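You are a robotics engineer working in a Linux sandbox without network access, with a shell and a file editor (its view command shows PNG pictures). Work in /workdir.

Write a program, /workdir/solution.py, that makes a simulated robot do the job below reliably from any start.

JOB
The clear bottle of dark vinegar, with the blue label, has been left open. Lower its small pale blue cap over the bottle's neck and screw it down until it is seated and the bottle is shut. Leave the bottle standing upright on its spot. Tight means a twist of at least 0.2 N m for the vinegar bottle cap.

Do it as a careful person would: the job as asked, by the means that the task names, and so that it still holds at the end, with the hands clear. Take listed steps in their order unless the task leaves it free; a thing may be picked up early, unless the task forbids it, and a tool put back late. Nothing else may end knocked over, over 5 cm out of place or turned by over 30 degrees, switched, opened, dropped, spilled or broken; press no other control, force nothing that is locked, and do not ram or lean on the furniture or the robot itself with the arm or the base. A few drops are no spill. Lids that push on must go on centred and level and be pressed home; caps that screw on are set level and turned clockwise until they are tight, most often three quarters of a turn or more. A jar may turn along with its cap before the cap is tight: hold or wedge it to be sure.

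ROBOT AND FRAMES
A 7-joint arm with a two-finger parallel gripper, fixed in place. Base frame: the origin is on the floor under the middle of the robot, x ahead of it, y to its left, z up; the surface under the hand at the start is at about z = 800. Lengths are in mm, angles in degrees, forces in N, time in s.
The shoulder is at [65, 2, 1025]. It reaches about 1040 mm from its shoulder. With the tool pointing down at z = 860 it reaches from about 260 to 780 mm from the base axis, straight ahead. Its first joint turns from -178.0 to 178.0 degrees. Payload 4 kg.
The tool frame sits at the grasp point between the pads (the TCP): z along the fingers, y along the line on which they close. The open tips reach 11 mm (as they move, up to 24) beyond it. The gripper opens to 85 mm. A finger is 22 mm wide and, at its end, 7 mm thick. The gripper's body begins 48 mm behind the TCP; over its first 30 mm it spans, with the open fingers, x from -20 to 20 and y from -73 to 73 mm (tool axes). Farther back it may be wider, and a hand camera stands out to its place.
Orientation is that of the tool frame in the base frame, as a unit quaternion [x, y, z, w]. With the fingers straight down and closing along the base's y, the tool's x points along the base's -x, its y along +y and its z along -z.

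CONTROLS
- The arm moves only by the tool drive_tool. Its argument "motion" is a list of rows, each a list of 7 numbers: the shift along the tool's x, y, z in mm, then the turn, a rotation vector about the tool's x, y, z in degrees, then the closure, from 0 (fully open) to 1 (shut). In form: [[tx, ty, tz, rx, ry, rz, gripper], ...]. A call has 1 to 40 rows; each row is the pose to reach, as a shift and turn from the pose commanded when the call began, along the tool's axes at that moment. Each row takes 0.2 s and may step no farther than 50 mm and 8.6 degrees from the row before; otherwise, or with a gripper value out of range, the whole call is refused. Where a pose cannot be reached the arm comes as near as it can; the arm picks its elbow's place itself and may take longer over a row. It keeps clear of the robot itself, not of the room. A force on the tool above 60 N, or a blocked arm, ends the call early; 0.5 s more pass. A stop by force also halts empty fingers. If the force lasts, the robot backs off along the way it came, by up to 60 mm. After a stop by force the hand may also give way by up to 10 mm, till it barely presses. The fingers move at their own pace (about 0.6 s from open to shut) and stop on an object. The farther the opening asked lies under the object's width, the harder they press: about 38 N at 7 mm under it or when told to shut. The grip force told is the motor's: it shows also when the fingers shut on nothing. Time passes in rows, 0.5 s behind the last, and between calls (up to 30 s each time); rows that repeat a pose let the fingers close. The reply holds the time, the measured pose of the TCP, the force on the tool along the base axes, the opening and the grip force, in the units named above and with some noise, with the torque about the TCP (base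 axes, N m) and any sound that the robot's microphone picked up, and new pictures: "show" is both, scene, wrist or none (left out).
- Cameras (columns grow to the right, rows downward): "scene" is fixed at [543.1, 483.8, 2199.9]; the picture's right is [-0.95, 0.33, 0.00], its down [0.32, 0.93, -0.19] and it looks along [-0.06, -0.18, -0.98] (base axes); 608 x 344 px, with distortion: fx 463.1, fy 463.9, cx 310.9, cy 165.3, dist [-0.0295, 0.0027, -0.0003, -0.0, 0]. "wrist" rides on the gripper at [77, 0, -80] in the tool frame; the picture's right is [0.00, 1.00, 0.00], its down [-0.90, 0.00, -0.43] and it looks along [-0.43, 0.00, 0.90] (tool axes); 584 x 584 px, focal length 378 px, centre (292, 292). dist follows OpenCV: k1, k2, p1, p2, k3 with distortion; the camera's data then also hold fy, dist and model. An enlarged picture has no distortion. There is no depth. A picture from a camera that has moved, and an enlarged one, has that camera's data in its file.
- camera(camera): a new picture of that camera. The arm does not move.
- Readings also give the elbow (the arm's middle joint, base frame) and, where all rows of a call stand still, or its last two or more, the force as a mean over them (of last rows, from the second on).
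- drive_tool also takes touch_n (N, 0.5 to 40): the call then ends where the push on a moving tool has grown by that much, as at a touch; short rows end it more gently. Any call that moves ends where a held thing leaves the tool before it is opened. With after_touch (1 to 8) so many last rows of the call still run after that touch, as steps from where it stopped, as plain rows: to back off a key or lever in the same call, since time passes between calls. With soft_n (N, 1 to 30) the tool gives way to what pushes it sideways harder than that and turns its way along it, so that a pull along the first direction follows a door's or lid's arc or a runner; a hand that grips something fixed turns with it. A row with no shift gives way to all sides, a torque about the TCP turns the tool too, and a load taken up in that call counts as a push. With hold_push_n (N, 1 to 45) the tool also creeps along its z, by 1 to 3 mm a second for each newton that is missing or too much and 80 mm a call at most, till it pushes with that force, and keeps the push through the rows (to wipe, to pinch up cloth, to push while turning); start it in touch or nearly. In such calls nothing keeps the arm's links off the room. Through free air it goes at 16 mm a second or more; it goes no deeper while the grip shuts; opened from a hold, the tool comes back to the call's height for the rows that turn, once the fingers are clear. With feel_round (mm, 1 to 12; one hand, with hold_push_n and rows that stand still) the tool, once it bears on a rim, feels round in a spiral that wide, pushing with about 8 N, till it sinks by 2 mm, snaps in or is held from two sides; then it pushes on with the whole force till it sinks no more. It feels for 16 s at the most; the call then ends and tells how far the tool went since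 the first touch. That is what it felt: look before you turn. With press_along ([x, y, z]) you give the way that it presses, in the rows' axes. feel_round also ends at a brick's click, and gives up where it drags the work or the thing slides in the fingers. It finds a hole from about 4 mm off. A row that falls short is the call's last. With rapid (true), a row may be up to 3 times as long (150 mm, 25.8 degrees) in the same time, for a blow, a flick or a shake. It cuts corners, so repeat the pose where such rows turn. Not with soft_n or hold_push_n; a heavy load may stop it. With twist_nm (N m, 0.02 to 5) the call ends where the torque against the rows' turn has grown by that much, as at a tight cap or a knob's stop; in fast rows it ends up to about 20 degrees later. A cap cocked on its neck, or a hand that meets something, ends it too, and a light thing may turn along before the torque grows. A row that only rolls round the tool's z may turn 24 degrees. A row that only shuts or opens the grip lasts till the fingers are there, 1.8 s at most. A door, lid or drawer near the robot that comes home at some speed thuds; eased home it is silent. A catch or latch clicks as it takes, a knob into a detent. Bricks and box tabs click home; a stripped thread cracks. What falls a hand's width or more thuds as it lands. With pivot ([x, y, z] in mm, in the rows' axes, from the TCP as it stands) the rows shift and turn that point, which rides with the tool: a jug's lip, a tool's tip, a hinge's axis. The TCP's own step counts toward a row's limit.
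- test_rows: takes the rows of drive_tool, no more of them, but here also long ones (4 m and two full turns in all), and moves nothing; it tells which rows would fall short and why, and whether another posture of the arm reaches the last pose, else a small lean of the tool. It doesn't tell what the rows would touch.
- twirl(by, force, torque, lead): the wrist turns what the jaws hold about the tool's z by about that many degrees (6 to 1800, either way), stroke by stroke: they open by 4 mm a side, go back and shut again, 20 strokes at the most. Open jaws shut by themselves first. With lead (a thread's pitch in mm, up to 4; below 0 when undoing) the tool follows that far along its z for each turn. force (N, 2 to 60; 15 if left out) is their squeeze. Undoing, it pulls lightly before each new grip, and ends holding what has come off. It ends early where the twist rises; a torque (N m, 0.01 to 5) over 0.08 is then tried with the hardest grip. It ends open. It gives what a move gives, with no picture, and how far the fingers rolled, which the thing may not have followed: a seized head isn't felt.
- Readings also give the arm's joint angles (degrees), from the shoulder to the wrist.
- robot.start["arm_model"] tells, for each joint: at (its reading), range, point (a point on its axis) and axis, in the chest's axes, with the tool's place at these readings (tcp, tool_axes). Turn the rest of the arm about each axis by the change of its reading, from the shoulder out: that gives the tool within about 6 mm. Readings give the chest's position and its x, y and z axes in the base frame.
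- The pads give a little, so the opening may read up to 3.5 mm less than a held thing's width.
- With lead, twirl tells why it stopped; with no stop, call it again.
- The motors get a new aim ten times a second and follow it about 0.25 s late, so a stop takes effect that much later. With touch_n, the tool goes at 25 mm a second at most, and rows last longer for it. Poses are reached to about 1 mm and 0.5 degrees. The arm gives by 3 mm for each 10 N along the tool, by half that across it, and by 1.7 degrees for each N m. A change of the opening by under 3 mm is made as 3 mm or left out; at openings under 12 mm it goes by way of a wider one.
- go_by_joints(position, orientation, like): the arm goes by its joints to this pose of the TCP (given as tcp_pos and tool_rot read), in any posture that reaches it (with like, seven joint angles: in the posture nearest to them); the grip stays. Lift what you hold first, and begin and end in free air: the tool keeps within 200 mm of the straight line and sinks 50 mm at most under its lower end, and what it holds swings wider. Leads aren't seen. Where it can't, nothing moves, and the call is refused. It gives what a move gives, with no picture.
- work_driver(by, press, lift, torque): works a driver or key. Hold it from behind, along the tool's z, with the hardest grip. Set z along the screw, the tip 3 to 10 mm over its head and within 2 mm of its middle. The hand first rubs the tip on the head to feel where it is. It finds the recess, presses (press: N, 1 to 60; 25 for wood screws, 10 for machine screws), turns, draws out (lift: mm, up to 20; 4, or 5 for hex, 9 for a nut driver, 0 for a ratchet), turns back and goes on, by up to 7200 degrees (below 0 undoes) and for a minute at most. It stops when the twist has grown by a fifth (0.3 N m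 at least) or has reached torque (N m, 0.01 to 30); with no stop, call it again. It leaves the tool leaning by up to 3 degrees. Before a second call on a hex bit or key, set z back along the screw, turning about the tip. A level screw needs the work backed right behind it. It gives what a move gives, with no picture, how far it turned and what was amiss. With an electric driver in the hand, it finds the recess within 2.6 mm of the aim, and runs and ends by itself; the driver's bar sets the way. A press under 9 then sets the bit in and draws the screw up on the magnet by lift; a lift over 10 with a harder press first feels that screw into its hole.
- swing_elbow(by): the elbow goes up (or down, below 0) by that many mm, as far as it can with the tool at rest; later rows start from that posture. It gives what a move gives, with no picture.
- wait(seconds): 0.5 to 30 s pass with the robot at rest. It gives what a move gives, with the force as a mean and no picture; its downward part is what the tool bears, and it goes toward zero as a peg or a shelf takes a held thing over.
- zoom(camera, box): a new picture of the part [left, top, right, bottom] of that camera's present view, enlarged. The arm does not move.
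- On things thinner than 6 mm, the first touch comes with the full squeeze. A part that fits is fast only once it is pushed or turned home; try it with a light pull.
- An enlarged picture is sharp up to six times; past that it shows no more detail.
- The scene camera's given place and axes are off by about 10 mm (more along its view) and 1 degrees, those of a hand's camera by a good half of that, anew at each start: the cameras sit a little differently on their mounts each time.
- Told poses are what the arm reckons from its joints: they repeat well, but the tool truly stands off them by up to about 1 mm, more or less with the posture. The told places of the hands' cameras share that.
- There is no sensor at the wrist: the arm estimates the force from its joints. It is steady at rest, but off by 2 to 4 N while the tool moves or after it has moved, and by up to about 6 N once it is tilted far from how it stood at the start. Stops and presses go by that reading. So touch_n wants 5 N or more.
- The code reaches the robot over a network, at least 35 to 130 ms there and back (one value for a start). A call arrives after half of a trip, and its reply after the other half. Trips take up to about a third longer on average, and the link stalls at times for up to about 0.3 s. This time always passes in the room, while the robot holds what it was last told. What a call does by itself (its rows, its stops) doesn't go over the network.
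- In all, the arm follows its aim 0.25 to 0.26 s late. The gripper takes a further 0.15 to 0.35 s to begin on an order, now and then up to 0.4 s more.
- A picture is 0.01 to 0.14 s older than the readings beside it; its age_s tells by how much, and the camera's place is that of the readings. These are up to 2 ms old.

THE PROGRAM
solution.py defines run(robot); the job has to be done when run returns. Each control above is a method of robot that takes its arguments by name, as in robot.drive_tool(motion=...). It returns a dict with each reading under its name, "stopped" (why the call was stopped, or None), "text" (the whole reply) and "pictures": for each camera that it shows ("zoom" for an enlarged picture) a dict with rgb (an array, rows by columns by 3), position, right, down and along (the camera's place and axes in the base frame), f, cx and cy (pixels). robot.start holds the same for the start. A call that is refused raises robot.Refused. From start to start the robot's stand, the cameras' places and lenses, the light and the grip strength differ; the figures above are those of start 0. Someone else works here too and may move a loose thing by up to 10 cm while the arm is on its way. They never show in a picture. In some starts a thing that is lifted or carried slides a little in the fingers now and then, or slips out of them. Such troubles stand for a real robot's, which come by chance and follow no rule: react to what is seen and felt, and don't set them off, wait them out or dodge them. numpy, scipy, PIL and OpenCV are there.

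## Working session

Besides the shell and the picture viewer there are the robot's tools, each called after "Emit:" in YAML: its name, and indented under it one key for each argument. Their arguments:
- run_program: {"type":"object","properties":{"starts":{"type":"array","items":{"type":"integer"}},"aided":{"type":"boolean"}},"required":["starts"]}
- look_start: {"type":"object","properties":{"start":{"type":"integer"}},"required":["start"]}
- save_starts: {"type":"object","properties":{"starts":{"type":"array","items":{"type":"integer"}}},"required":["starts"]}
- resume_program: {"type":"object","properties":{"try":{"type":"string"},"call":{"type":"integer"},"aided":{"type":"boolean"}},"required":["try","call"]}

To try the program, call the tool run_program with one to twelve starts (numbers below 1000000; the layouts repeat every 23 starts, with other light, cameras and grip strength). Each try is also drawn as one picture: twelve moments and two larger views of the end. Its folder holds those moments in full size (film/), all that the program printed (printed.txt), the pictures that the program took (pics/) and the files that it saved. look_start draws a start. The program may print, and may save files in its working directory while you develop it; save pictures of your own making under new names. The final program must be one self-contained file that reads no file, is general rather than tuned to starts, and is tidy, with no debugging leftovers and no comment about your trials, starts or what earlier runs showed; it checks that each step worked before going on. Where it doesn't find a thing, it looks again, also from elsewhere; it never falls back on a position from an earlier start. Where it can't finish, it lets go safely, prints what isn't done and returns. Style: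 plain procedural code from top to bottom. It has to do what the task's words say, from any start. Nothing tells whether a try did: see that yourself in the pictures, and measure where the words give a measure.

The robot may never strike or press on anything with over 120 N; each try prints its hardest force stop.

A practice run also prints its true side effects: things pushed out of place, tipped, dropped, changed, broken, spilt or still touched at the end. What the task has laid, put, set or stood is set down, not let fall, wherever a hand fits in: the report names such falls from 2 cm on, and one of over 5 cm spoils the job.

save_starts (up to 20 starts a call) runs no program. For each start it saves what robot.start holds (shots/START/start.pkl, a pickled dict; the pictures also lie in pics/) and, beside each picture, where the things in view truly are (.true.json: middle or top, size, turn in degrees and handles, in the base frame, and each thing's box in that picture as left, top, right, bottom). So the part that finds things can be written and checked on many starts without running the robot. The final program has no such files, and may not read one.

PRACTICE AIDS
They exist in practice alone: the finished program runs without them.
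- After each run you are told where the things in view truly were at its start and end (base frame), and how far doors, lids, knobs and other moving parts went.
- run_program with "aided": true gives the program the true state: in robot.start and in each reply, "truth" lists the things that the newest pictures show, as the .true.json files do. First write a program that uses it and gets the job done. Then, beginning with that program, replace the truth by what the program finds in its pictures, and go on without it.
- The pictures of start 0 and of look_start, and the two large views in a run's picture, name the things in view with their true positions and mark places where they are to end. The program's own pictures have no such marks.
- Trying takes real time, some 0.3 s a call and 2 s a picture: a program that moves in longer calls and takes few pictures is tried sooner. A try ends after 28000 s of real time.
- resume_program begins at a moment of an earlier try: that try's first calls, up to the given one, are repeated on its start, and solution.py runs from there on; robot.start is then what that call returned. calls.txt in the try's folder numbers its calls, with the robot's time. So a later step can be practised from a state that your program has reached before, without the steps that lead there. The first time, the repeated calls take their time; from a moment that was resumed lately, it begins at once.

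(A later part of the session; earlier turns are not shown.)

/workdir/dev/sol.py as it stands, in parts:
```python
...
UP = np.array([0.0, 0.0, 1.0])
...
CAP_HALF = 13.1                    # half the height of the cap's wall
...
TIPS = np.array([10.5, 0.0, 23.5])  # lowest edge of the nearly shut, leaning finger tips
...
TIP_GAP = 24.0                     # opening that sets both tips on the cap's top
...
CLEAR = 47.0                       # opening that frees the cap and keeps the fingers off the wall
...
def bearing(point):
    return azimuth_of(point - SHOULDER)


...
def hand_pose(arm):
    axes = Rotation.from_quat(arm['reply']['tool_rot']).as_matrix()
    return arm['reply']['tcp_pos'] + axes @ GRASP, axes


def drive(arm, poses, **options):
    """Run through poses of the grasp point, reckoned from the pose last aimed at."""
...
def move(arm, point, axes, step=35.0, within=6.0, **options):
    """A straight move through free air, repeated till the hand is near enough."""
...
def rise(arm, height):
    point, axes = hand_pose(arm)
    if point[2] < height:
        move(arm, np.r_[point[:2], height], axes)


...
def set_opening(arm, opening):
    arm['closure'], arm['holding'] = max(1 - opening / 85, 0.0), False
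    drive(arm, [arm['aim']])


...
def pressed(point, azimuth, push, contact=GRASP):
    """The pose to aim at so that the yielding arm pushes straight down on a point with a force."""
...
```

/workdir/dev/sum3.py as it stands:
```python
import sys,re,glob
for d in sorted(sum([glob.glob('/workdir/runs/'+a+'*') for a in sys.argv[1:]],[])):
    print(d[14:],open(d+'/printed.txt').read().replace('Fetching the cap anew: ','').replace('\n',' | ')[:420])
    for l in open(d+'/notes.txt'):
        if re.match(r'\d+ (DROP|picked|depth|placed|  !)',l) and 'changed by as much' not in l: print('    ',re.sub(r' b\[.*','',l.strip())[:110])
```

View /workdir/runs/030_start78/film.png

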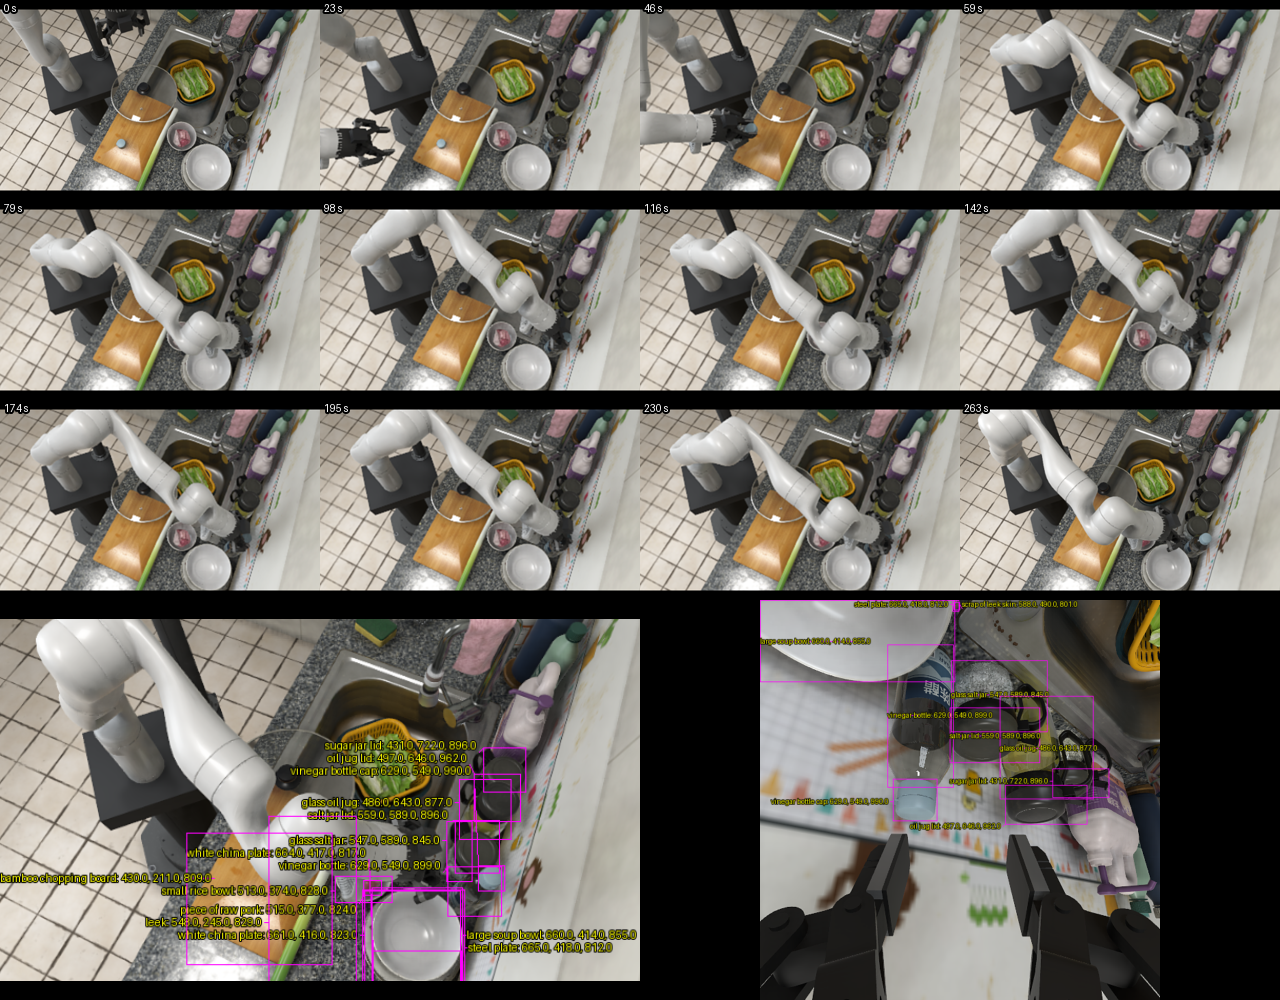

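```bash
cd /workdir; cp solution.py dev/final_030.py; cut -c1-110 runs/030_start78/calls.txt | sed -n '1,160p' | awk 'NR>=25' | head -140; echo; cat dev/wrap.py; echo ------; cat dev/exp2.py; echo ------; cat dev/exp.py
```

```text
25 49.0 s zoom
26 53.1 s drive_tool
27 53.3 s camera
28 53.4 s zoom
29 56.7 s drive_tool
30 57.9 s drive_tool
31 59.1 s drive_tool
32 62.8 s drive_tool
33 64.0 s drive_tool
34 65.3 s drive_tool
35 65.4 s camera
36 67.1 s drive_tool
37 68.3 s drive_tool
38 69.5 s drive_tool
39 73.6 s drive_tool
40 75.0 s drive_tool
41 77.0 s drive_tool
42 77.1 s camera
43 78.8 s drive_tool
44 80.1 s drive_tool
45 81.3 s drive_tool
46 83.2 s drive_tool
47 87.3 s drive_tool
48 88.5 s drive_tool
49 90.5 s drive_tool
50 90.7 s camera
51 92.5 s drive_tool
52 94.4 s drive_tool
53 98.5 s drive_tool
54 99.8 s drive_tool
55 101.8 s drive_tool
56 101.9 s camera
57 103.7 s drive_tool
58 105.6 s drive_tool
59 109.7 s drive_tool
60 110.9 s drive_tool
61 112.9 s drive_tool
62 113.1 s camera
63 114.8 s drive_tool
64 116.5 s drive_tool
65 120.5 s drive_tool
66 121.8 s drive_tool
67 123.8 s drive_tool
68 124.0 s camera
69 125.7 s drive_tool
70 127.1 s drive_tool
71 131.3 s drive_tool
72 132.6 s drive_tool
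73 134.6 s drive_tool
74 134.7 s camera
75 136.4 s drive_tool
76 138.2 s drive_tool
77 142.2 s drive_tool
78 143.5 s drive_tool
79 145.7 s drive_tool
80 145.9 s camera
81 147.6 s drive_tool
82 149.3 s drive_tool
83 153.3 s drive_tool
84 154.5 s drive_tool
85 156.8 s drive_tool
86 156.9 s camera
87 158.7 s drive_tool
88 160.4 s drive_tool
89 164.5 s drive_tool
90 165.9 s drive_tool
91 168.0 s drive_tool
92 168.1 s camera
93 170.5 s drive_tool
94 171.7 s drive_tool
95 173.0 s drive_tool
96 174.2 s drive_tool
97 175.5 s drive_tool
98 177.2 s drive_tool
99 181.2 s drive_tool
100 182.5 s drive_tool
101 183.7 s drive_tool
102 183.8 s camera
103 185.8 s drive_tool
104 187.0 s drive_tool
105 188.5 s drive_tool
106 190.5 s drive_tool
107 195.2 s drive_tool
108 196.8 s drive_tool
109 198.2 s drive_tool
110 200.1 s drive_tool
111 201.3 s drive_tool
112 201.4 s camera
113 203.2 s drive_tool
114 204.4 s drive_tool
115 205.8 s drive_tool
116 207.9 s drive_tool
117 212.5 s drive_tool
118 214.2 s drive_tool
119 215.4 s drive_tool
120 217.3 s drive_tool
121 218.5 s drive_tool
122 218.6 s camera
123 220.4 s drive_tool
124 221.7 s drive_tool
125 223.1 s drive_tool
126 224.3 s drive_tool
127 225.6 s drive_tool
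128 226.9 s drive_tool
129 228.1 s drive_tool
130 230.1 s drive_tool
131 234.8 s drive_tool
132 236.9 s drive_tool
133 238.1 s drive_tool
134 240.0 s drive_tool
135 241.2 s drive_tool
136 241.3 s camera
137 243.1 s drive_tool
138 244.3 s drive_tool
139 245.8 s drive_tool
140 247.8 s drive_tool
141 253.0 s drive_tool
142 254.6 s drive_tool
143 255.8 s drive_tool
144 257.7 s drive_tool
145 258.9 s drive_tool
146 259.1 s camera
147 260.9 s drive_tool
148 262.7 s drive_tool
149 262.8 s camera
150 263.0 s zoom



# ---- development wrapper
import pickle as _pk, traceback as _tb
_LOG = []; _NOTES = []
class _Rec:
    def __init__(s, robot): s.r = robot; s.start = robot.start; s.Refused = robot.Refused
    def __getattr__(s, n):
        def f(**kw):
            r = getattr(s.r, n)(**kw); _LOG.append((n, kw, {k: v for k, v in r.items() if k != 'pictures'}))
            if r.get('stopped') or r.get('sound'): note('  !', n, r.get('stopped'), r.get('sound', ''))
            return r
        return f
def _truth():
    if not _LOG: return ''
    t = {x['name']: x for x in _LOG[-1][2].get('truth') or []}
    return ' '.join('%s[%d %d %d y%d t%d]' % (k[0], *t[n]['centre'], t[n]['yaw'], t[n]['tilt']) for k, n in (('c', 'vinegar bottle cap'), ('b', 'vinegar bottle')) if n in t)
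def note(*words):
    np.set_printoptions(suppress=True)
    _NOTES.append('%d ' % len(_LOG) + ' '.join(str(np.round(w, 2) if isinstance(w, (np.ndarray, np.floating, float)) else w) for w in words) + ' ' + _truth())
_run = run
def run(robot):
    try: _run(_Rec(robot))
    except Exception: print(_tb.format_exc()[-600:])
    finally:
        _pk.dump(_LOG, open('log.pkl', 'wb')); open('notes.txt', 'w').write('\n'.join(_NOTES) + '\n')
------

def run(robot):
    arm = {'robot': robot, 'reply': robot.start, 'closure': 1-47/85, 'holding': False, 'source': (np.array([381.3,212,830.9]),103.2),
           'mounts': {'wrist': np.array([-1.15,5.15,-2.13,.5,.36,.63]), 'scene': np.zeros(6)}}
    arm['aim'] = hand_pose(arm)
    neck = bring_cap(arm, np.array([558.44,621.51,993.73]))
    middle, band = run_down(arm, neck)
    tighten(arm, neck, middle, band)
    withdraw(arm); check_bottle(arm, neck); print('Done')
------

# practice fixture: let the cap fall once from the carry, then stop after placing
_find_neck=find_neck;_done=[]
def find_neck(arm):
    neck=arm["neck"]
    if not _done:
        _done.append(1)
        g=np.random.default_rng(int(abs(arm['robot'].start['tcp_pos'][0]*1000+arm['robot'].start['tcp_pos'][1]*10)))
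        p,a=hand_pose(arm)
        goal=p+g.uniform(.35,1)*(neck-120*heading(bearing(neck)+20)-p)*[1,1,0]*REACH+g.uniform(0,110)*UP
        if np.linalg.norm((goal-p)[:2])>60: goal[2]=g.uniform(990,1100)
        move(arm,goal,tool_axes(bearing(p)+g.uniform(30,70),g.uniform(30,45)))
        set_opening(arm,60);arm['robot'].wait(seconds=2)
        note('DROP')
        raise CapLost('dropped for practice')
    return _find_neck(arm)
REACH=1
def run_down(arm):
    neck=arm["neck"]
    middle, band = inspect(arm, neck - 6 * UP)
    note('placed', middle - neck)
    raise Unfinished('dev')
_lg=let_go
def let_go(arm):
    if not _NOTES or ' placed ' not in _NOTES[-1]: _lg(arm)
```

```bash
cd /workdir; for s in 69 72 75 78; do echo -n "$s: "; awk '{print $1,$4}' runs/030_start$s/calls.txt | head -50 | awk '$2!="drive_tool"{printf "%s:%s ",$1,$2}'; echo; done
cat > solution.py <<'EOF'
def run(robot):
    r = robot.camera(camera='wrist')
    t = {x['name']: x for x in r['truth']}
    c, b = t['vinegar bottle cap'], t['vinegar bottle']
    print('PROBE', c['centre'], c['yaw'], b['yaw'], 'rel0', (c['yaw'] - b['yaw']) % 360, r['opening'])
EOF
```

```text
69: 1:go_by_joints 3:camera 4:zoom 5:zoom 6:camera 7:zoom 11:camera 12:zoom 14:camera 15:zoom 17:camera 18:zoom 21:camera 24:camera 25:zoom 27:camera 28:zoom 36:camera 42:camera 48:camera 
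72: 1:go_by_joints 3:camera 4:zoom 5:zoom 6:camera 7:zoom 11:camera 12:zoom 14:camera 15:zoom 17:camera 18:zoom 21:camera 24:camera 25:zoom 27:camera 28:zoom 33:camera 41:camera 49:camera 
75: 1:go_by_joints 3:camera 4:zoom 5:zoom 6:camera 7:zoom 11:camera 12:zoom 14:camera 15:zoom 17:camera 18:zoom 21:camera 24:camera 25:zoom 27:camera 28:zoom 36:camera 46:camera 
78: 1:go_by_joints 3:camera 4:zoom 5:zoom 6:camera 7:zoom 11:camera 12:zoom 14:camera 15:zoom 17:camera 18:zoom 21:camera 24:camera 25:zoom 27:camera 28:zoom 35:camera 42:camera 50:camera 
```

Emit:
resume_program:
  try: "030_start78"
  call: 35
  aided: true

```text
start 78: the program crashed; ended at 66 s after 1 calls; force stops 0; side effects: none; picture: runs/031_start78/film.png
truly, at the start (base frame, mm): vinegar bottle middle [628.0, 548.0, 899.0], turned -31.0 degrees; glass wok lid middle [260.0, 303.0, 839.0], turned -45.0 degrees; bamboo chopping board middle [430.0, 211.0, 809.0], turned -45.0 degrees; vinegar bottle cap middle [453.0, 141.0, 831.0], turned -45.0 degrees
truly, at the end (base frame, mm): vinegar bottle middle [627.0, 550.0, 899.0], turned -31.0 degrees; vinegar bottle cap middle [627.0, 550.0, 993.0], turned -56.0 degrees; salt jar lid middle [559.0, 589.0, 896.0], turned to -0.0 degrees (shut 0.0, open 85.0); oil jug lid middle [497.0, 646.0, 962.0], turned to -0.0 degrees (shut 0.0, open 85.0); glass salt jar middle [548.0, 588.0, 845.0], turned -179.0 degrees; large soup bowl middle [660.0, 414.0, 855.0], turned 105.0 degrees; glass oil jug middle [486.0, 643.0, 877.0], turned -160.0 degrees; white china plate middle [661.0, 416.0, 823.0], turned -41.0 degrees; white china plate middle [664.0, 417.0, 817.0], turned 55.0 degrees; steel plate middle [665.0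, 418.0, 812.0], turned -45.0 degrees; piece of raw pork middle [515.0, 377.0, 824.0]; small rice bowl middle [513.0, 374.0, 828.0], turned -65.0 degrees; sugar jar lid middle [431.0, 722.0, 896.0], turned to -0.0 degrees (shut 0.0, open 85.0); glass sugar jar middle [420.0, 719.0, 845.0], turned -167.0 degrees; dish soap pump middle [372.0, 772.0, 1042.0], slid to -0.0 (shut 0.0, open 16.0); leek middle [548.0, 245.0, 829.0], turned -45.0 degrees
truly, parts that move: oil jug lid turns from 0 (shut) to 85 (open) degrees: -0 at the start, -0 to -0 on the way, -0 at the end; salt jar lid turns from 0 (shut) to 85 (open) degrees: -0 at the start, -0 to -0 on the way, -0 at the end; top drawer slides from 0 (shut) to 475 (open) mm: 0 at the start, 0 to 0 on the way, 0 at the end; sugar jar lid turns from 0 (shut) to 85 (open) degrees: -0 at the start, -0 to -0 on the way, -0 at the end; dish soap pump slides from 0 (shut) to 16 (open) mm: -0 at the start, -0 to -0 on the way, -0 at the end
Traceback (most recent call last):
  File "solution.py", line 5, in run
    print('PROBE', c['centre'], c['yaw'], b['yaw'], 'rel0', (c['yaw'] - b['yaw']) % 360, r['opening'])
                                                                                         ~^^^^^^^^^^^
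KeyError: 'opening'
```

```bash
cd /workdir; tail -8 runs/030_start76/calls.txt
cat dev/final_030.py > solution.py; cat >> solution.py <<'EOF'


def run(robot):
    def truth():
        t = {x['name']: x for x in robot.camera(camera='wrist')['truth']}
        return t['vinegar bottle cap'], t['vinegar bottle']
    arm = {'robot': robot, 'closure': 1 - CLEAR / 85, 'holding': False}
    arm['reply'] = robot.wait(seconds=0.5)
    arm['aim'] = hand_pose(arm)
    c, b = truth()
    top = np.array(c['centre'], float) + (CAP_HALF + 0.4) * UP
    start = bearing(top) + 31
    rise(arm, top[2] + 26)
    set_opening(arm, TIP_GAP)
    point, axes = pressed(top, start, 0, TIPS)
    move(arm, point + 3 * UP, axes, within=0.5)
    arm['aim'] = point + 3 * UP, axes
    drive(arm, [pressed(top, start, p, TIPS) for p in (0, 5, 11, 17, 22, 28, 34, 40, 46, 52, 52, 52)])
    for az in np.r_[start, start - np.arange(1, 9) * 1.0, start - 8 + np.arange(1, 17) * 1.0]:
        drive(arm, [pressed(top, az, 52, TIPS)] * 5)
        r = robot.wait(seconds=1)
        F = np.array(r['contact_force']); T = np.array(r['torque'])
        Tc = T + np.cross((np.array(r['tcp_pos']) - top) / 1000, F)
        c, b = truth()
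        print('az %+.0f Fz %.1f twist %.3f cap %.1f bottle %.1f rel %.1f' % (az - start, F[2], Tc[2], c['yaw'], b['yaw'], c['yaw'] - b['yaw']))
    drive(arm, [pressed(top, az, p, TIPS) for p in (46, 38, 30, 22, 15, 8, 2, -4, -4)])
    rise(arm, top[2] + 40)
EOF
```

```text
145 255.0 s drive_tool
146 256.8 s drive_tool
147 258.0 s drive_tool
148 258.1 s camera
149 259.7 s drive_tool
150 261.5 s drive_tool
151 261.6 s camera
152 261.7 s zoom
```

Emit:
resume_program:
  try: "030_start76"
  call: 148
  aided: true

```text
start 76: the program crashed; ended at 267 s after 7 calls; force stops 0; side effects: vinegar/cap is still touched; picture: runs/032_start76/film.png
truly, at the start (base frame, mm): vinegar bottle middle [557.0, 619.0, 899.0], turned -31.0 degrees; vinegar bottle cap middle [382.0, 212.0, 831.0], turned -45.0 degrees; bamboo chopping board middle [359.0, 282.0, 809.0], turned -45.0 degrees; scrap of leek skin middle [259.0, 151.0, 801.0], turned -40.0 degrees; leek middle [477.0, 316.0, 829.0], turned -45.0 degrees; glass wok lid middle [189.0, 374.0, 839.0], turned -45.0 degrees
truly, at the end (base frame, mm): vinegar bottle middle [562.0, 620.0, 899.0], turned -32.0 degrees; vinegar bottle cap middle [563.0, 620.0, 990.0], turned 30.0 degrees; salt jar lid middle [488.0, 660.0, 896.0], turned to -0.0 degrees (shut 0.0, open 85.0); oil jug lid middle [426.0, 717.0, 962.0], turned to -0.0 degrees (shut 0.0, open 85.0); glass salt jar middle [477.0, 659.0, 845.0], turned -179.0 degrees; large soup bowl middle [589.0, 485.0, 855.0], turned 105.0 degrees; glass oil jug middle [415.0, 714.0, 877.0], turned -160.0 degrees; white china plate middle [590.0, 487.0, 823.0], turned -41.0 degrees; white china plate middle [593.0, 488.0, 817.0], turned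 55.0 degrees; steel plate middle [594.0, 489.0, 812.0], turned -45.0 degrees; piece of raw pork middle [444.0, 448.0, 824.0]; small rice bowl middle [442.0, 445.0, 828.0], turned -65.0 degrees; sugar jar lid middle [360.0, 793.0, 896.0], turned to -0.0 degrees (shut 0.0, open 85.0); glass sugar jar middle [349.0, 790.0, 845.0], turned -167.0 degrees; dish soap pump middle [301.0, 842.0, 1042.0], slid to -0.0 (shut 0.0, open 16.0); leek middle [477.0, 316.0, 829.0], turned -45.0 degrees
truly, parts that move: kitchen scale tare button slides from 0 (shut) to 2 (open) mm: -0 at the start, -0 to -0 on the way, -0 at the end; top drawer slides from 0 (shut) to 475 (open) mm: 0 at the start, 0 to 0 on the way, 0 at the end; salt jar lid turns from 0 (shut) to 85 (open) degrees: -0 at the start, -0 to -0 on the way, -0 at the end; oil jug lid turns from 0 (shut) to 85 (open) degrees: -0 at the start, -0 to -0 on the way, -0 at the end; sugar jar lid turns from 0 (shut) to 85 (open) degrees: -0 at the start, -0 to -0 on the way, -0 at the end; dish soap pump slides from 0 (shut) to 16 (open) mm: -0 at the start, -0 to -0 on the way, -0 at the end
Traceback (most recent call last):
  File "solution.py", line 865, in run
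    drive(arm, [pressed(top, az, 52, TIPS)] * 5)
    ~~~~~^^^^^^^^^^^^^^^^^^^^^^^^^^^^^^^^^^^^^^^
  File "solution.py", line 347, in drive
    arm['reply'] = arm['robot'].drive_tool(motion=rows, pivot=GRASP.tolist(), **options)
                   ~~~~~~~~~~~~~~~~~~~~~~~^^^^^^^^^^^^^^^^^^^^^^^^^^^^^^^^^^^^^^^^^^^^^^
Refused: row 1 steps farther than a row can; nothing moved
```

```bash
cd /workdir; python3 - <<'EOF'
s=open('solution.py').read()
s=s.replace("    for az in np.r_[start,","    print(arm['reply']['text'][:600]); rise(arm, top[2] + 40); return\n    for az in np.r_[start,")
open('solution.py','w').write(s)
EOF
grep -ln "torque" dev/*.py; grep -n "torque" dev/an*.py dev/sum*.py dev/exp*.py | head -20
```

```text
dev/an1.py
dev/an2.py
dev/an3.py
dev/an4.py
dev/collect14.py
dev/lib.py
dev/an1.py:12:    q=np.array(r['joint angles']);W=np.r_[r['contact_force'],r['torque']]
dev/an2.py:7:    p,R=pose(r);W=np.r_[r['contact_force'],r['torque']]
dev/an3.py:8:        F=np.array(r['contact_force']);tip=p+R@TIPS;T=r['torque']+np.cross((p-tip)/1000,F);h=heading(az);y=heading(az+90)
dev/an4.py:23:        out.append((i+1,d,np.r_[r['contact_force'],r['torque']],np.array(r['joint angles'])))
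```

Emit:
resume_program:
  try: "030_start76"
  call: 148
  aided: true

```text
start 76: the program ran to its end; ended at 271 s after 9 calls; force stops 0; side effects: none; picture: runs/033_start76/film.png
truly, at the start (base frame, mm): vinegar bottle middle [557.0, 619.0, 899.0], turned -31.0 degrees; vinegar bottle cap middle [382.0, 212.0, 831.0], turned -45.0 degrees; bamboo chopping board middle [359.0, 282.0, 809.0], turned -45.0 degrees; scrap of leek skin middle [259.0, 151.0, 801.0], turned -40.0 degrees; leek middle [477.0, 316.0, 829.0], turned -45.0 degrees; glass wok lid middle [189.0, 374.0, 839.0], turned -45.0 degrees
truly, at the end (base frame, mm): vinegar bottle middle [562.0, 619.0, 899.0], turned -32.0 degrees; vinegar bottle cap middle [562.0, 619.0, 990.0], turned 30.0 degrees; salt jar lid middle [488.0, 660.0, 896.0], turned to -0.0 degrees (shut 0.0, open 85.0); oil jug lid middle [426.0, 717.0, 962.0], turned to -0.0 degrees (shut 0.0, open 85.0); glass salt jar middle [477.0, 659.0, 845.0], turned -179.0 degrees; large soup bowl middle [589.0, 485.0, 855.0], turned 105.0 degrees; glass oil jug middle [415.0, 714.0, 877.0], turned -160.0 degrees; white china plate middle [590.0, 487.0, 823.0], turned -41.0 degrees; white china plate middle [593.0, 488.0, 817.0], turned 55.0 degrees; steel plate middle [594.0, 489.0, 812.0], turned -45.0 degrees; piece of raw pork middle [444.0, 448.0, 824.0]; small rice bowl middle [442.0, 445.0, 828.0], turned -65.0 degrees; sugar jar lid middle [360.0, 793.0, 896.0], turned to -0.0 degrees (shut 0.0, open 85.0); glass sugar jar middle [349.0, 790.0, 845.0], turned -167.0 degrees; dish soap pump middle [301.0, 842.0, 1042.0], slid to -0.0 (shut 0.0, open 16.0); leek middle [477.0, 316.0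, 829.0], turned -45.0 degrees
truly, parts that move: salt jar lid turns from 0 (shut) to 85 (open) degrees: -0 at the start, -0 to -0 on the way, -0 at the end; oil jug lid turns from 0 (shut) to 85 (open) degrees: -0 at the start, -0 to -0 on the way, -0 at the end; sugar jar lid turns from 0 (shut) to 85 (open) degrees: -0 at the start, -0 to -0 on the way, -0 at the end; dish soap pump slides from 0 (shut) to 16 (open) mm: -0 at the start, -0 to -0 on the way, -0 at the end
clock: 269.6
tcp_pos: [561.9, 612.9, 1028.9]
tool_rot: [-0.618, 0.708, 0.226, 0.258]
contact_force: [-1.8, 0.7, 2.6]
mean force: [-1.07, 3.71, 51.57]
torque: [-0.19, -0.22, -0.19]
opening: 23.1
gripper_force: 0.6
joint angles: [42.9, 49.2, 5.2, 47.0, -35.8, 56.8, -125.6]
elbow: [297.0, 213.1, 1299.0]
joints allow a turn about the tool's z of: [50.0, -330.0]
chest position: [0.2, 0.0, 1024.5]
chest axes: [[1.0, 0.0, 0.0001], [0.0, 1.0, 0.0001], [-0.0001, -0.0001, 1.0]]
stops so far: 1
stopped in row 12: the arm was blocked; the commanded pose is now the measured one
```

```bash
cd /workdir; python3 - <<'EOF'
s=open('solution.py').read()
s=s.replace("    print(arm['reply']['text'][:600]); rise(arm, top[2] + 40); return\n","")
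s=s.replace("(0, 5, 11, 17, 22, 28, 34, 40, 46, 52, 52, 52)","(0, 5, 11, 17, 22, 28, 34, 38, 38, 38)")
s=s.replace("        drive(arm, [pressed(top, az, 52, TIPS)] * 5)\n","        if arm['reply']['stopped']: print('stopped', arm['reply']['stopped']); return rise(arm, top[2] + 40)\n        drive(arm, [pressed(top, az, 38, TIPS)] * 5)\n")
s=s.replace("(46, 38, 30, 22, 15, 8, 2, -4, -4)","(30, 22, 15, 8, 2, -4, -4)")
s=s.replace("np.r_[start, start - np.arange(1, 9) * 1.0, start - 8 + np.arange(1, 17) * 1.0]","np.r_[start, start - np.arange(1, 7) * 1.0, start - 6 + np.arange(1, 13) * 1.0]")
open('solution.py','w').write(s)
EOF
tail -30 solution.py
```

```text
        except (Unfinished, robot.Refused) as trouble:
            print(f'The hand could not be cleared, because {trouble}.')


def run(robot):
    def truth():
        t = {x['name']: x for x in robot.camera(camera='wrist')['truth']}
        return t['vinegar bottle cap'], t['vinegar bottle']
    arm = {'robot': robot, 'closure': 1 - CLEAR / 85, 'holding': False}
    arm['reply'] = robot.wait(seconds=0.5)
    arm['aim'] = hand_pose(arm)
    c, b = truth()
    top = np.array(c['centre'], float) + (CAP_HALF + 0.4) * UP
    start = bearing(top) + 31
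    rise(arm, top[2] + 26)
    set_opening(arm, TIP_GAP)
    point, axes = pressed(top, start, 0, TIPS)
    move(arm, point + 3 * UP, axes, within=0.5)
    arm['aim'] = point + 3 * UP, axes
    drive(arm, [pressed(top, start, p, TIPS) for p in (0, 5, 11, 17, 22, 28, 34, 38, 38, 38)])
    for az in np.r_[start, start - np.arange(1, 7) * 1.0, start - 6 + np.arange(1, 13) * 1.0]:
        if arm['reply']['stopped']: print('stopped', arm['reply']['stopped']); return rise(arm, top[2] + 40)
        drive(arm, [pressed(top, az, 38, TIPS)] * 5)
        r = robot.wait(seconds=1)
        F = np.array(r['contact_force']); T = np.array(r['torque'])
        Tc = T + np.cross((np.array(r['tcp_pos']) - top) / 1000, F)
        c, b = truth()
        print('az %+.0f Fz %.1f twist %.3f cap %.1f bottle %.1f rel %.1f' % (az - start, F[2], Tc[2], c['yaw'], b['yaw'], c['yaw'] - b['yaw']))
    drive(arm, [pressed(top, az, p, TIPS) for p in (30, 22, 15, 8, 2, -4, -4)])
    rise(arm, top[2] + 40)
```

Emit:
resume_program:
  try: "030_start76"
  call: 148
  aided: true

```text
start 76: the program ran to its end; ended at 269 s after 8 calls; force stops 0; side effects: none; picture: runs/034_start76/film.png
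truly, at the start (base frame, mm): vinegar bottle middle [557.0, 619.0, 899.0], turned -31.0 degrees; vinegar bottle cap middle [382.0, 212.0, 831.0], turned -45.0 degrees; bamboo chopping board middle [359.0, 282.0, 809.0], turned -45.0 degrees; scrap of leek skin middle [259.0, 151.0, 801.0], turned -40.0 degrees; leek middle [477.0, 316.0, 829.0], turned -45.0 degrees; glass wok lid middle [189.0, 374.0, 839.0], turned -45.0 degrees
truly, at the end (base frame, mm): vinegar bottle middle [562.0, 619.0, 899.0], turned -32.0 degrees; vinegar bottle cap middle [562.0, 619.0, 990.0], turned 30.0 degrees; salt jar lid middle [488.0, 660.0, 896.0], turned to -0.0 degrees (shut 0.0, open 85.0); oil jug lid middle [426.0, 717.0, 962.0], turned to -0.0 degrees (shut 0.0, open 85.0); glass salt jar middle [477.0, 659.0, 845.0], turned -179.0 degrees; large soup bowl middle [589.0, 485.0, 855.0], turned 105.0 degrees; glass oil jug middle [415.0, 714.0, 877.0], turned -160.0 degrees; white china plate middle [590.0, 487.0, 823.0], turned -41.0 degrees; white china plate middle [593.0, 488.0, 817.0], turned 55.0 degrees; steel plate middle [594.0, 489.0, 812.0], turned -45.0 degrees; piece of raw pork middle [444.0, 448.0, 824.0]; small rice bowl middle [442.0, 445.0, 828.0], turned -65.0 degrees; sugar jar lid middle [360.0, 793.0, 896.0], turned to -0.0 degrees (shut 0.0, open 85.0); glass sugar jar middle [349.0, 790.0, 845.0], turned -167.0 degrees; dish soap pump middle [301.0, 842.0, 1042.0], slid to -0.0 (shut 0.0, open 16.0); leek middle [477.0, 316.0, 829.0], turned -45.0 degrees
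truly, parts that move: salt jar lid turns from 0 (shut) to 85 (open) degrees: -0 at the start, -0 to -0 on the way, -0 at the end; oil jug lid turns from 0 (shut) to 85 (open) degrees: -0 at the start, -0 to -0 on the way, -0 at the end; sugar jar lid turns from 0 (shut) to 85 (open) degrees: -0 at the start, -0 to -0 on the way, -0 at the end; dish soap pump slides from 0 (shut) to 16 (open) mm: -0 at the start, -0 to -0 on the way, -0 at the end
stopped stopped in row 10: the arm was blocked (hand on something outside); the commanded pose is now the measured one
```

```bash
cd /workdir; cat dev/an3.py; grep -n "hold_push" dev/*.py | head; ls runs | cut -c1-3 | uniq -c | tr '\n' ' '; grep -l "Fz\|twist\|Tz" runs/0[01]*/printed.txt | head -30
```

```text
from data import *;from sol import *
np.set_printoptions(suppress=True,linewidth=200,precision=2)
for run in sys.argv[1:]:
    L=pickle.load(open(f'runs/{run}/log.pkl','rb'))
    for i,(n,kw,r) in enumerate(L):
        if 'tcp_pos' not in r or r['contact_force'][2]<9:continue
        p,R=pose(r);az=np.degrees(np.arctan2(R[1,2],R[0,2]));c=truth(r,'vinegar bottle cap');b=truth(r,'vinegar bottle')
        F=np.array(r['contact_force']);tip=p+R@TIPS;T=r['torque']+np.cross((p-tip)/1000,F);h=heading(az);y=heading(az+90)
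        print(i+1,'az%.1f tilt%.2f roll%.2f'%(az,np.degrees(np.arccos(-R[2,2])),np.degrees(R[2,1])),'tip',np.round(tip,1),'F h%.1f y%.1f z%.1f'%(F@h,F@y,F[2]),'T h%.2f y%.2f z%.2f'%(T@h,T@y,T[2]),r['joint angles'][2],r['joint angles'][4])
dev/collect14.py:45:    if 'hold_push_n' in kw: kw['press_along']=(-up).tolist()
dev/collect14.py:51:    if 'hold_push_n' in kw: kw['press_along']=(-up).tolist()
dev/lib.py:45:    if 'hold_push_n' in kw: kw['press_along']=(-up).tolist()
dev/lib.py:51:    if 'hold_push_n' in kw: kw['press_along']=(-up).tolist()
      1 002       1 004       1 005       1 006       1 007       1 008       1 009       1 010       1 011       1 012       1 013      12 014       1 015       1 016       1 017       1 018       4 019       1 020       1 021       1 022      12 023      12 024       4 025       5 026       1 027       6 028      10 029      12 030       1 031       1 032       1 033       1 034 
```

```bash
cd /workdir; sed -n 35,75p dev/lib.py; for d in runs/01[0-3]* runs/01[5-8]*; do echo "== $d"; head -c 900 $d/printed.txt; done
```

```text
    p,R=pose(r);g=p+R@G
    c=truth(r,'vinegar bottle cap');b=truth(r,'vinegar bottle')
    f=lambda c:c and '%d %d %d y%d t%d'%(*c['centre'],c['yaw'],c['tilt'])
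    F=np.array(r['contact_force']);Tg=np.array(r['torque'])+np.cross(-(R@G)/1000,F)
    e=np.array([-Tg[1]-.195*F[0],Tg[0]-.195*F[1]])/(abs(F[2])+3.5)*1000
    print(tag,'G %.1f %.1f %.1f'%tuple(g),'az %.1f/%.1f/%.1f'%(np.degrees(np.arctan2(R[1,2],R[0,2])),np.degrees(np.arccos(-R[2,2])),np.degrees(R[2,1])),'F %.1f %.1f %.1f'%tuple(F),'T %.2f %.2f %.2f'%tuple(Tg),'e %d %d'%tuple(e),(r['stopped'] or '')[:40],'| c',f(c),'| b',f(b),'rel',(c['yaw']-b['yaw'])%360,r.get('sound',''))
def turn(robot,r,by,g,step,hold=0,**kw):
    p,R=pose(r);up=R.T@[0,0,1.]
    n=max(1,int(np.ceil(abs(by)/step)))
    rows=[[0,0,0,*(up*by*k/n).tolist(),g] for k in range(1,n+1)]
    if 'hold_push_n' in kw: kw['press_along']=(-up).tolist()
    return robot.drive_tool(motion=rows+rows[-1:]*hold,pivot=G.tolist(),**kw)
def shift(robot,r,d,g,w=(0,0,0),n=2,hold=2,**kw):
    p,R=pose(r);up=R.T@[0,0,1.]
    row=np.r_[R.T@d,R.T@w]
    rows=[[*(row*k/n).tolist(),g] for k in range(1,n+1)]
    if 'hold_push_n' in kw: kw['press_along']=(-up).tolist()
    return robot.drive_tool(motion=rows+rows[-1:]*hold,pivot=G.tolist(),**kw)
def goto(robot,r,g,az,grip):
    R=frame(az,TILT)
    for i in range(2): r=robot.drive_tool(motion=rows_to(r,g-R@G,R,grip,turn=5))
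    return r
class Arm:
    def __init__(s,robot): s.robot=robot;s.r=robot.start;s.sync()
    def sync(s): p,s.R=pose(s.r);s.g=p+s.R@G
    def drive(s,poses,grip,**kw):
        rows=[[*(s.R.T@(g-s.g)).tolist(),*Rot.from_matrix(s.R.T@R).as_rotvec(degrees=True).tolist(),grip] for g,R in poses]
        s.r=s.robot.drive_tool(motion=rows,pivot=G.tolist(),**kw)
        if s.r['stopped']: s.sync()
        else: s.g,s.R=poses[-1]
        return s.r
    def meas(s): p,R=pose(s.r);return p+R@G
def foot(r):
    p,R=pose(r);F=np.array(r['contact_force']);Tg=np.array(r['torque'])+np.cross(-(R@G)/1000,F)
    return np.array([-Tg[1]-.195*F[0],Tg[0]-.195*F[1],Tg[2]]),F
def loaded(g,az,N,lat=(0,0)):
    h=np.array([np.cos(np.radians(az)),np.sin(np.radians(az)),0])
    return g+np.r_[lat,0]+N*(-.18*h-[0,0,1.17]),frame(az,TILT-.115*N)
== runs/010_start2
press G 593.0 587.4 996.3 az 58.0/40.6/-0.1 F -0.9 -2.4 19.9 T -0.16 -0.25 -0.07 e 18 13  | c 593 588 990 y21 t0 | b 593 588 899 y-60 t0 rel 81.0 
press G 592.9 587.3 996.2 az 58.1/40.3/-0.0 F -1.0 -2.3 19.9 T -0.27 -0.19 -0.08 e 16 7  | c 593 588 990 y21 t0 | b 593 588 899 y-60 t0 rel 81.0 
open  G 589.5 586.4 995.3 az 59.1/39.5/0.8 F -0.4 0.0 0.3 T -0.02 -0.05 -0.11 e 34 -5  | c 591 586 990 y22 t0 | b 591 586 899 y-60 t0 rel 82.0 
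press G 593.7 586.7 995.2 az 69.9/40.1/-0.1 F -1.3 -0.5 18.6 T 0.05 -0.32 -0.23 e 26 6  | c 593 585 990 y22 t1 | b 593 585 899 y-59 t0 rel 81.0 
press G 592.7 586.9 995.2 az 69.9/39.7/-0.1 F -1.6 -0.6 18.7 T 0.17 -0.27 -0.24 e 26 12  | c 593 585 990 y22 t0 | b 592 585 899 y-59 t0 rel 81.0 
open  G 591.0 586.5 995.6 az 70.9/39.0/0.8 F -0.8 0.3 -0.4 T 0.05 0.01 -0.25 e 37 -2  | c 590 584 990 y23 t0 | b 590 584 899 y-59 t0 rel 82.0 
press G 592.0 587.3 996.0 az == runs/011_start2
[[-0.16  0.2   0.04]
 [ 0.26  0.03 -0.16]
 [-0.08 -0.04 -0.03]
 [ 0.22 -0.15 -0.07]
 [-0.01  0.15  0.01]]
grip  G 593.3 587.0 995.6 az 84.0/40.3/0.1 F -1.2 -0.6 0.2 T 0.01 -0.03 -0.07 e 71 35  | c 593 587 990 y23 t0 | b 593 587 899 y-59 t0 rel 82.0 
press G 593.0 587.0 995.4 az 83.1/40.2/-0.3 F -1.3 -1.2 22.5 T 0.33 0.25 0.09 e 0 21  | c 593 587 990 y22 t0 | b 593 587 899 y-60 t0 rel 82.0 
press G 593.1 586.9 995.4 az 83.3/40.2/-0.1 F -0.6 1.8 22.6 T 0.15 0.06 -0.04 e 1 -7  | c 593 587 990 y22 t0 | b 593 587 899 y-60 t0 rel 82.0 
press G 593.1 586.9 995.4 az 82.7/40.1/-0.5 F -0.4 2.1 23.7 T -0.01 0.05 0.18 e 1 -15  | c 593 587 990 y21 t0 | b 593 587 899 y-60 t0 rel 81.0 
turn  G 593.3 587.4 995.5 az 80.8/39.8/-0.5 F -1.6 0.2 23.3 T -0.05 -0.19 0.15 e 18 -3  | c 594 587 990 y19 t0 | b 593 587 899 y-61 t0 rel 80.0 
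turn  G 593.7 587.5 995.5 az 78.0/39.7/-0.4 F -0.7 1.5 23.3 T -0.27 -0.40 0== runs/012_start2
grip  G 589.5 590.7 992.6 az 81.9/40.4/1.3 F 0.0 0.2 0.4 T -0.19 -0.04 -0.03 e 10 -59  | c 589 588 990 y23 t1 | b 591 588 900 y-59 t1 rel 82.0 
press G 591.3 589.7 991.8 az 81.0/40.0/0.8 F 1.7 1.3 19.5 T -0.09 -0.03 -0.02 e -13 -14  | c 591 587 990 y23 t1 | b 592 587 899 y-59 t1 rel 82.0 
press G 592.4 590.0 992.0 az 81.1/39.8/0.8 F 0.9 0.6 20.3 T -0.25 -0.08 -0.03 e -4 -15  | c 592 587 990 y22 t0 | b 592 587 899 y-60 t0 rel 82.0 
[1.17003825 1.80227737]
N=30  G 590.7 590.8 991.5 az 65.5/39.6/0.7 F -1.6 -1.9 18.0 T 0.05 -0.29 -0.19 e 27 19  | c 590 588 990 y7 t0 | b 590 588 899 y-70 t0 rel 77.0 
open  G 589.1 590.8 992.6 az 65.9/40.0/1.3 F -0.4 0.9 0.6 T -0.09 0.07 -0.14 e 2 -65  | c 589 588 990 y7 t0 | b 589 588 899 y-70 t0 rel 77.0 
grip  G 585.8 590.6 993.2 az 82.1/40.5/1.3 F 1.4 -0.6 2.1 T -0.11 -0.04 -0.07 e -40 1  | c 586 589 990 y6 t1 | b 588 589 899 y-70 t1 rel 76.0 
press G 587.== runs/013_start2
12 base [ 0.1   0.13 -0.07] [0.14 0.22 0.08] spin [-1.100e-01 -7.000e-02 -1.000e-02  1.071e+01  8.136e+01] [0.21 0.16 0.05 0.64 0.48] rel 81.0 lat [-0.2  2.9]
24 base [ 0.09 -0.08 -0.22] [0.18 0.11 0.08] spin [-0.1   0.19  0.24 23.05 75.82] [0.24 0.2  0.07 0.37 1.03] rel 75.0 lat [-0.4 -2.9]
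24 base [ 0.02 -0.14 -0.17] [0.11 0.11 0.03] spin [2.000e-02 1.400e-01 1.200e-01 2.318e+01 7.482e+01] [0.23 0.22 0.07 0.68 0.39] rel 75.0 lat [-1.4 -1.7]
24 base [ 0.24 -0.13 -0.2 ] [0.27 0.18 0.08] spin [-8.000e-02  4.000e-02  2.300e-01  2.281e+01  7.482e+01] [0.21 0.22 0.06 0.56 0.39] rel 75.0 lat [ 1.3 -0.6]
24 base [ 0.17 -0.01 -0.17] [0.13 0.16 0.08] spin [-4.000e-02 -7.000e-02  1.900e-01  2.273e+01  7.473e+01] [0.19 0.23 0.06 0.71 0.45] rel 75.0 lat [-0.9  3.3]
24 base [ 0.28 -0.07 -0.21] [0.16 0.12 0.07] spin [-9.000e-02  7.000e-02  2.800e-01  2.327e+01  7.409e+01] [0.21 0.15 0.08 0.56 0.29] r== runs/015_start1
== runs/016_start1
== runs/017_start1
== runs/018_start1
```

```bash
cd /workdir; cat dev/final_030.py > solution.py; cat >> solution.py <<'EOF'


def run(robot):
    def truth():
        t = {x['name']: x for x in robot.camera(camera='wrist')['truth']}
        return t['vinegar bottle cap'], t['vinegar bottle']
    arm = {'robot': robot, 'closure': 1 - CLEAR / 85, 'holding': False}
    arm['reply'] = robot.wait(seconds=0.5)
    arm['aim'] = hand_pose(arm)
    c, b = truth()
    top = np.array(c['centre'], float) + (CAP_HALF + 0.4) * UP
    start = bearing(top) + 31
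    rise(arm, top[2] + 26)
    set_opening(arm, TIP_GAP)
    point, axes = pressed(top, start, 0, TIPS)
    move(arm, point + 3 * UP, axes, within=0.5)
    arm['aim'] = point + 3 * UP, axes
    drive(arm, [pressed(top, start, p, TIPS) for p in (0, 5, 11, 17, 22, 22, 22)])
    def show(tag):
        rs = [robot.wait(seconds=0.5) for _ in range(8)]
        F = np.mean([r['contact_force'] for r in rs], 0); T = np.array([r['torque'] for r in rs])
        Tc = T.mean(0) + np.cross((np.array(rs[0]['tcp_pos']) - top) / 1000, F)
        c, b = truth()
        print(tag, 'F', F.round(1), 'twist %.3f +- %.3f cap %.1f bottle %.1f rel %.1f' % (Tc[2], T[:, 2].std() / 8 ** .5, c['yaw'], b['yaw'], c['yaw'] - b['yaw']), b['tilt'], (arm['reply']['stopped'] or '')[:60])
    show('22N')
    def step(by):
        R = hand_pose(arm)[1]; up = R.T @ UP
        rows = [[0, 0, 0, *(up * by * k / 3).tolist(), arm['closure']] for k in (1, 2, 3, 3, 3, 3, 3, 3)]
        arm['reply'] = robot.drive_tool(motion=rows, pivot=TIPS.tolist(), hold_push_n=44, press_along=(-up).tolist())
    step(0); show('hold')
    for by in (-3, -3, -3, 3, 3, 3, 3):
        step(by); show('%+d' % by)
    rise(arm, top[2] + 40)
EOF
```

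```text
(no output)
```

Emit:
resume_program:
  try: "030_start76"
  call: 148
  aided: true

```text
start 76: the program ran to its end; ended at 375 s after 98 calls; force stops 0; side effects: none; picture: runs/035_start76/film.png
truly, at the start (base frame, mm): vinegar bottle middle [557.0, 619.0, 899.0], turned -31.0 degrees; vinegar bottle cap middle [382.0, 212.0, 831.0], turned -45.0 degrees; bamboo chopping board middle [359.0, 282.0, 809.0], turned -45.0 degrees; scrap of leek skin middle [259.0, 151.0, 801.0], turned -40.0 degrees; leek middle [477.0, 316.0, 829.0], turned -45.0 degrees; glass wok lid middle [189.0, 374.0, 839.0], turned -45.0 degrees
truly, at the end (base frame, mm): vinegar bottle middle [559.0, 622.0, 899.0], turned -42.0 degrees; vinegar bottle cap middle [559.0, 622.0, 990.0], turned 20.0 degrees; salt jar lid middle [488.0, 660.0, 896.0], turned to -0.0 degrees (shut 0.0, open 85.0); oil jug lid middle [426.0, 717.0, 962.0], turned to -0.0 degrees (shut 0.0, open 85.0); glass salt jar middle [476.0, 659.0, 845.0], turned -179.0 degrees; glass oil jug middle [415.0, 714.0, 877.0], turned -160.0 degrees; large soup bowl middle [589.0, 485.0, 855.0], turned 105.0 degrees; white china plate middle [590.0, 487.0, 823.0], turned -41.0 degrees; white china plate middle [593.0, 488.0, 817.0], turned 55.0 degrees; steel plate middle [594.0, 489.0, 812.0], turned -45.0 degrees; sugar jar lid middle [360.0, 793.0, 896.0], turned to -0.0 degrees (shut 0.0, open 85.0); piece of raw pork middle [444.0, 448.0, 824.0]; small rice bowl middle [442.0, 445.0, 828.0], turned -65.0 degrees; glass sugar jar middle [349.0, 790.0, 845.0], turned -167.0 degrees; dish soap pump middle [301.0, 842.0, 1042.0], slid to -0.0 (shut 0.0, open 16.0); leek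 middle [477.0, 316.0, 829.0], turned -45.0 degrees
truly, parts that move: salt jar lid turns from 0 (shut) to 85 (open) degrees: -0 at the start, -0 to -0 on the way, -0 at the end; oil jug lid turns from 0 (shut) to 85 (open) degrees: -0 at the start, -0 to -0 on the way, -0 at the end; sugar jar lid turns from 0 (shut) to 85 (open) degrees: -0 at the start, -0 to -0 on the way, -0 at the end; dish soap pump slides from 0 (shut) to 16 (open) mm: -0 at the start, -0 to -0 on the way, -0 at the end
22N F [-3.   1.9 22.5] twist -0.402 +- 0.004 cap 30.0 bottle -32.0 rel 62.0 0 
hold F [0.  0.9 4.3] twist -0.010 +- 0.003 cap 29.0 bottle -33.0 rel 62.0 0 stopped in row 8: the arm was blocked; the commanded pose is
-3 F [-1.9  2.   3. ] twist -0.138 +- 0.002 cap 27.0 bottle -35.0 rel 62.0 2 stopped in row 8: the arm was blocked; the commanded pose is
-3 F [-1.2  0.2  4.7] twist -0.124 +- 0.006 cap 26.0 bottle -36.0 rel 62.0 3 stopped in row 8: the arm was blocked; the commanded pose is
-3 F [ 0.4 -0.2  3.6] twist 0.056 +- 0.003 cap 21.0 bottle -41.0 rel 62.0 2 stopped in row 8: the arm was blocked; the commanded pose is
+3 F [-0.6  0.7  4.6] twist 0.021 +- 0.006 cap 21.0 bottle -41.0 rel 62.0 3 stopped in row 8: the arm was blocked; the commanded pose is
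+3 F [-1.6 -2.2  5.3] twist 0.230 +- 0.007 cap 21.0 bottle -41.0 rel 62.0 2 stopped in row 8: the arm was blocked (hand on something out
+3 F [-1.2 -2.4  3. ] twist -0.017 +- 0.018 cap 21.0 bottle -41.0 rel 62.0 0 stopped in row 8: the arm was blocked (hand on something out
+3 F [-3.3  0.3  4.6] twist -0.006 +- 0.004 cap 20.0 bottle -42.0 rel 62.0 3 stopped in row 8: the arm was blocked (hand on something out
```

```bash
cd /workdir; ls -d runs/028*; python3 dev/sum3.py 028 | cut -c1-330; cat dev/sol.py dev/exp.py dev/wrap.py > solution.py
```

```text
runs/028_start10
runs/028_start11
runs/028_start6
runs/028_start7
runs/028_start8
runs/028_start9
028_start10 dropped for practice. | the arm was stopped on its way (stopped in row 4: the force on the tool changed by as much as was asked; the commanded pose now lies on the row's line, as far along as the tool got). | Not done: the cap is not screwed down, because dev. | 
     18 picked az -256.66 29.5 tilt 38.96 c[382 212 831 y-45 t0]
     23 DROP c[522 313 813 y131 t180]
     70 picked az 53.34 29.6 tilt -179.96 c[523 313 814 y130 t180]
     91 picked az -256.66 30.0 tilt 126.86 c[381 212 832 y170 t180]
     110 picked az -256.45 29.7 tilt 38.51 c[385 212 836 y-166 t90]
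     121 depth 18.93 az 86.18 c[557 620 993 y-146 t0]
     124 placed [-0.08  0.52 -5.33] c[557 620 993 y-145 t0]
028_start11 dropped for practice. | the arm was stopped on its way (stopped in row 15: the force on the tool changed by as much as was asked; the commanded pose now lies on the row's line, as far along as the tool got). | the arm was stopped on its way (stopped in row 7: the force on the tool changed by as much as was asked; the
     19 picked az -263.6 44.6 tilt 38.86 c[417 177 832 y-45 t0]
     24 DROP c[456 398 850 y-122 t156]
     138 picked az -263.6 44.7 tilt 163.88 c[459 401 852 y-120 t161]
028_start6 dropped for practice. | the cap does not keep still. | the cap does not keep still. | the cap does not keep still. | the cap does not keep still. | the cap does not keep still. | the cap does not keep still. | the cap does not keep still. | the cap does not keep still. | the cap does not keep still. | the cap does not
     20 picked az 89.94 29.1 tilt 39.02 c[453 142 832 y-45 t0]
     25 DROP c[480 361 851 y-66 t83]
028_start7 dropped for practice. | the cap is no longer where it was seen. | the cap is no longer where it was seen. | the cap is no longer where it was seen. | the cap is no longer where it was seen. | the cap is no longer where it was seen. | the cap is no longer where it was seen. | the cap is no longer where it was seen. | t
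     23 picked az -256.74 20.8 tilt 39.29 c[382 212 832 y-45 t0]
     28 DROP c[628 348 813 y-79 t0]
028_start8 dropped for practice. | the cap is no longer where it was seen. | the cap is no longer where it was seen. | the cap is no longer where it was seen. | the cap is no longer where it was seen. | the cap is no longer where it was seen. | the cap is no longer where it was seen. | the cap is no longer where it was seen. | t
     19 picked az -263.61 32.7 tilt 38.39 c[418 177 832 y-45 t0]
     24 DROP c[496 437 853 y82 t149]
028_start9 the cap slipped out of the fingers. | dropped for practice. | the arm was stopped on its way (stopped in row 3: the arm was blocked; the commanded pose is now the measured one). | the cap is no longer where it was seen. | the cap is no longer where it was seen. | the cap cannot be made out in the fingers. | the arm wa
     20 picked az 89.81 37.3 tilt 39.02 c[453 141 832 y-45 t1]
     21   ! drive_tool stopped in row 6: the held thing left the tool; the commanded pose is now the measured one  
     48 picked az -253.14 36.4 tilt 38.42 c[445 164 836 y15 t90]
     53 DROP c[517 338 851 y-98 t68]
     63   ! drive_tool stopped in row 3: the arm was blocked; the commanded pose is now the measured one  c[517 338
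     118 picked az -175.38 37.0 tilt -0.46 c[517 343 857 y-122 t84]
     138   ! drive_tool stopped in row 3: the arm was blocked (hand on something outside); the commanded pose is no
```

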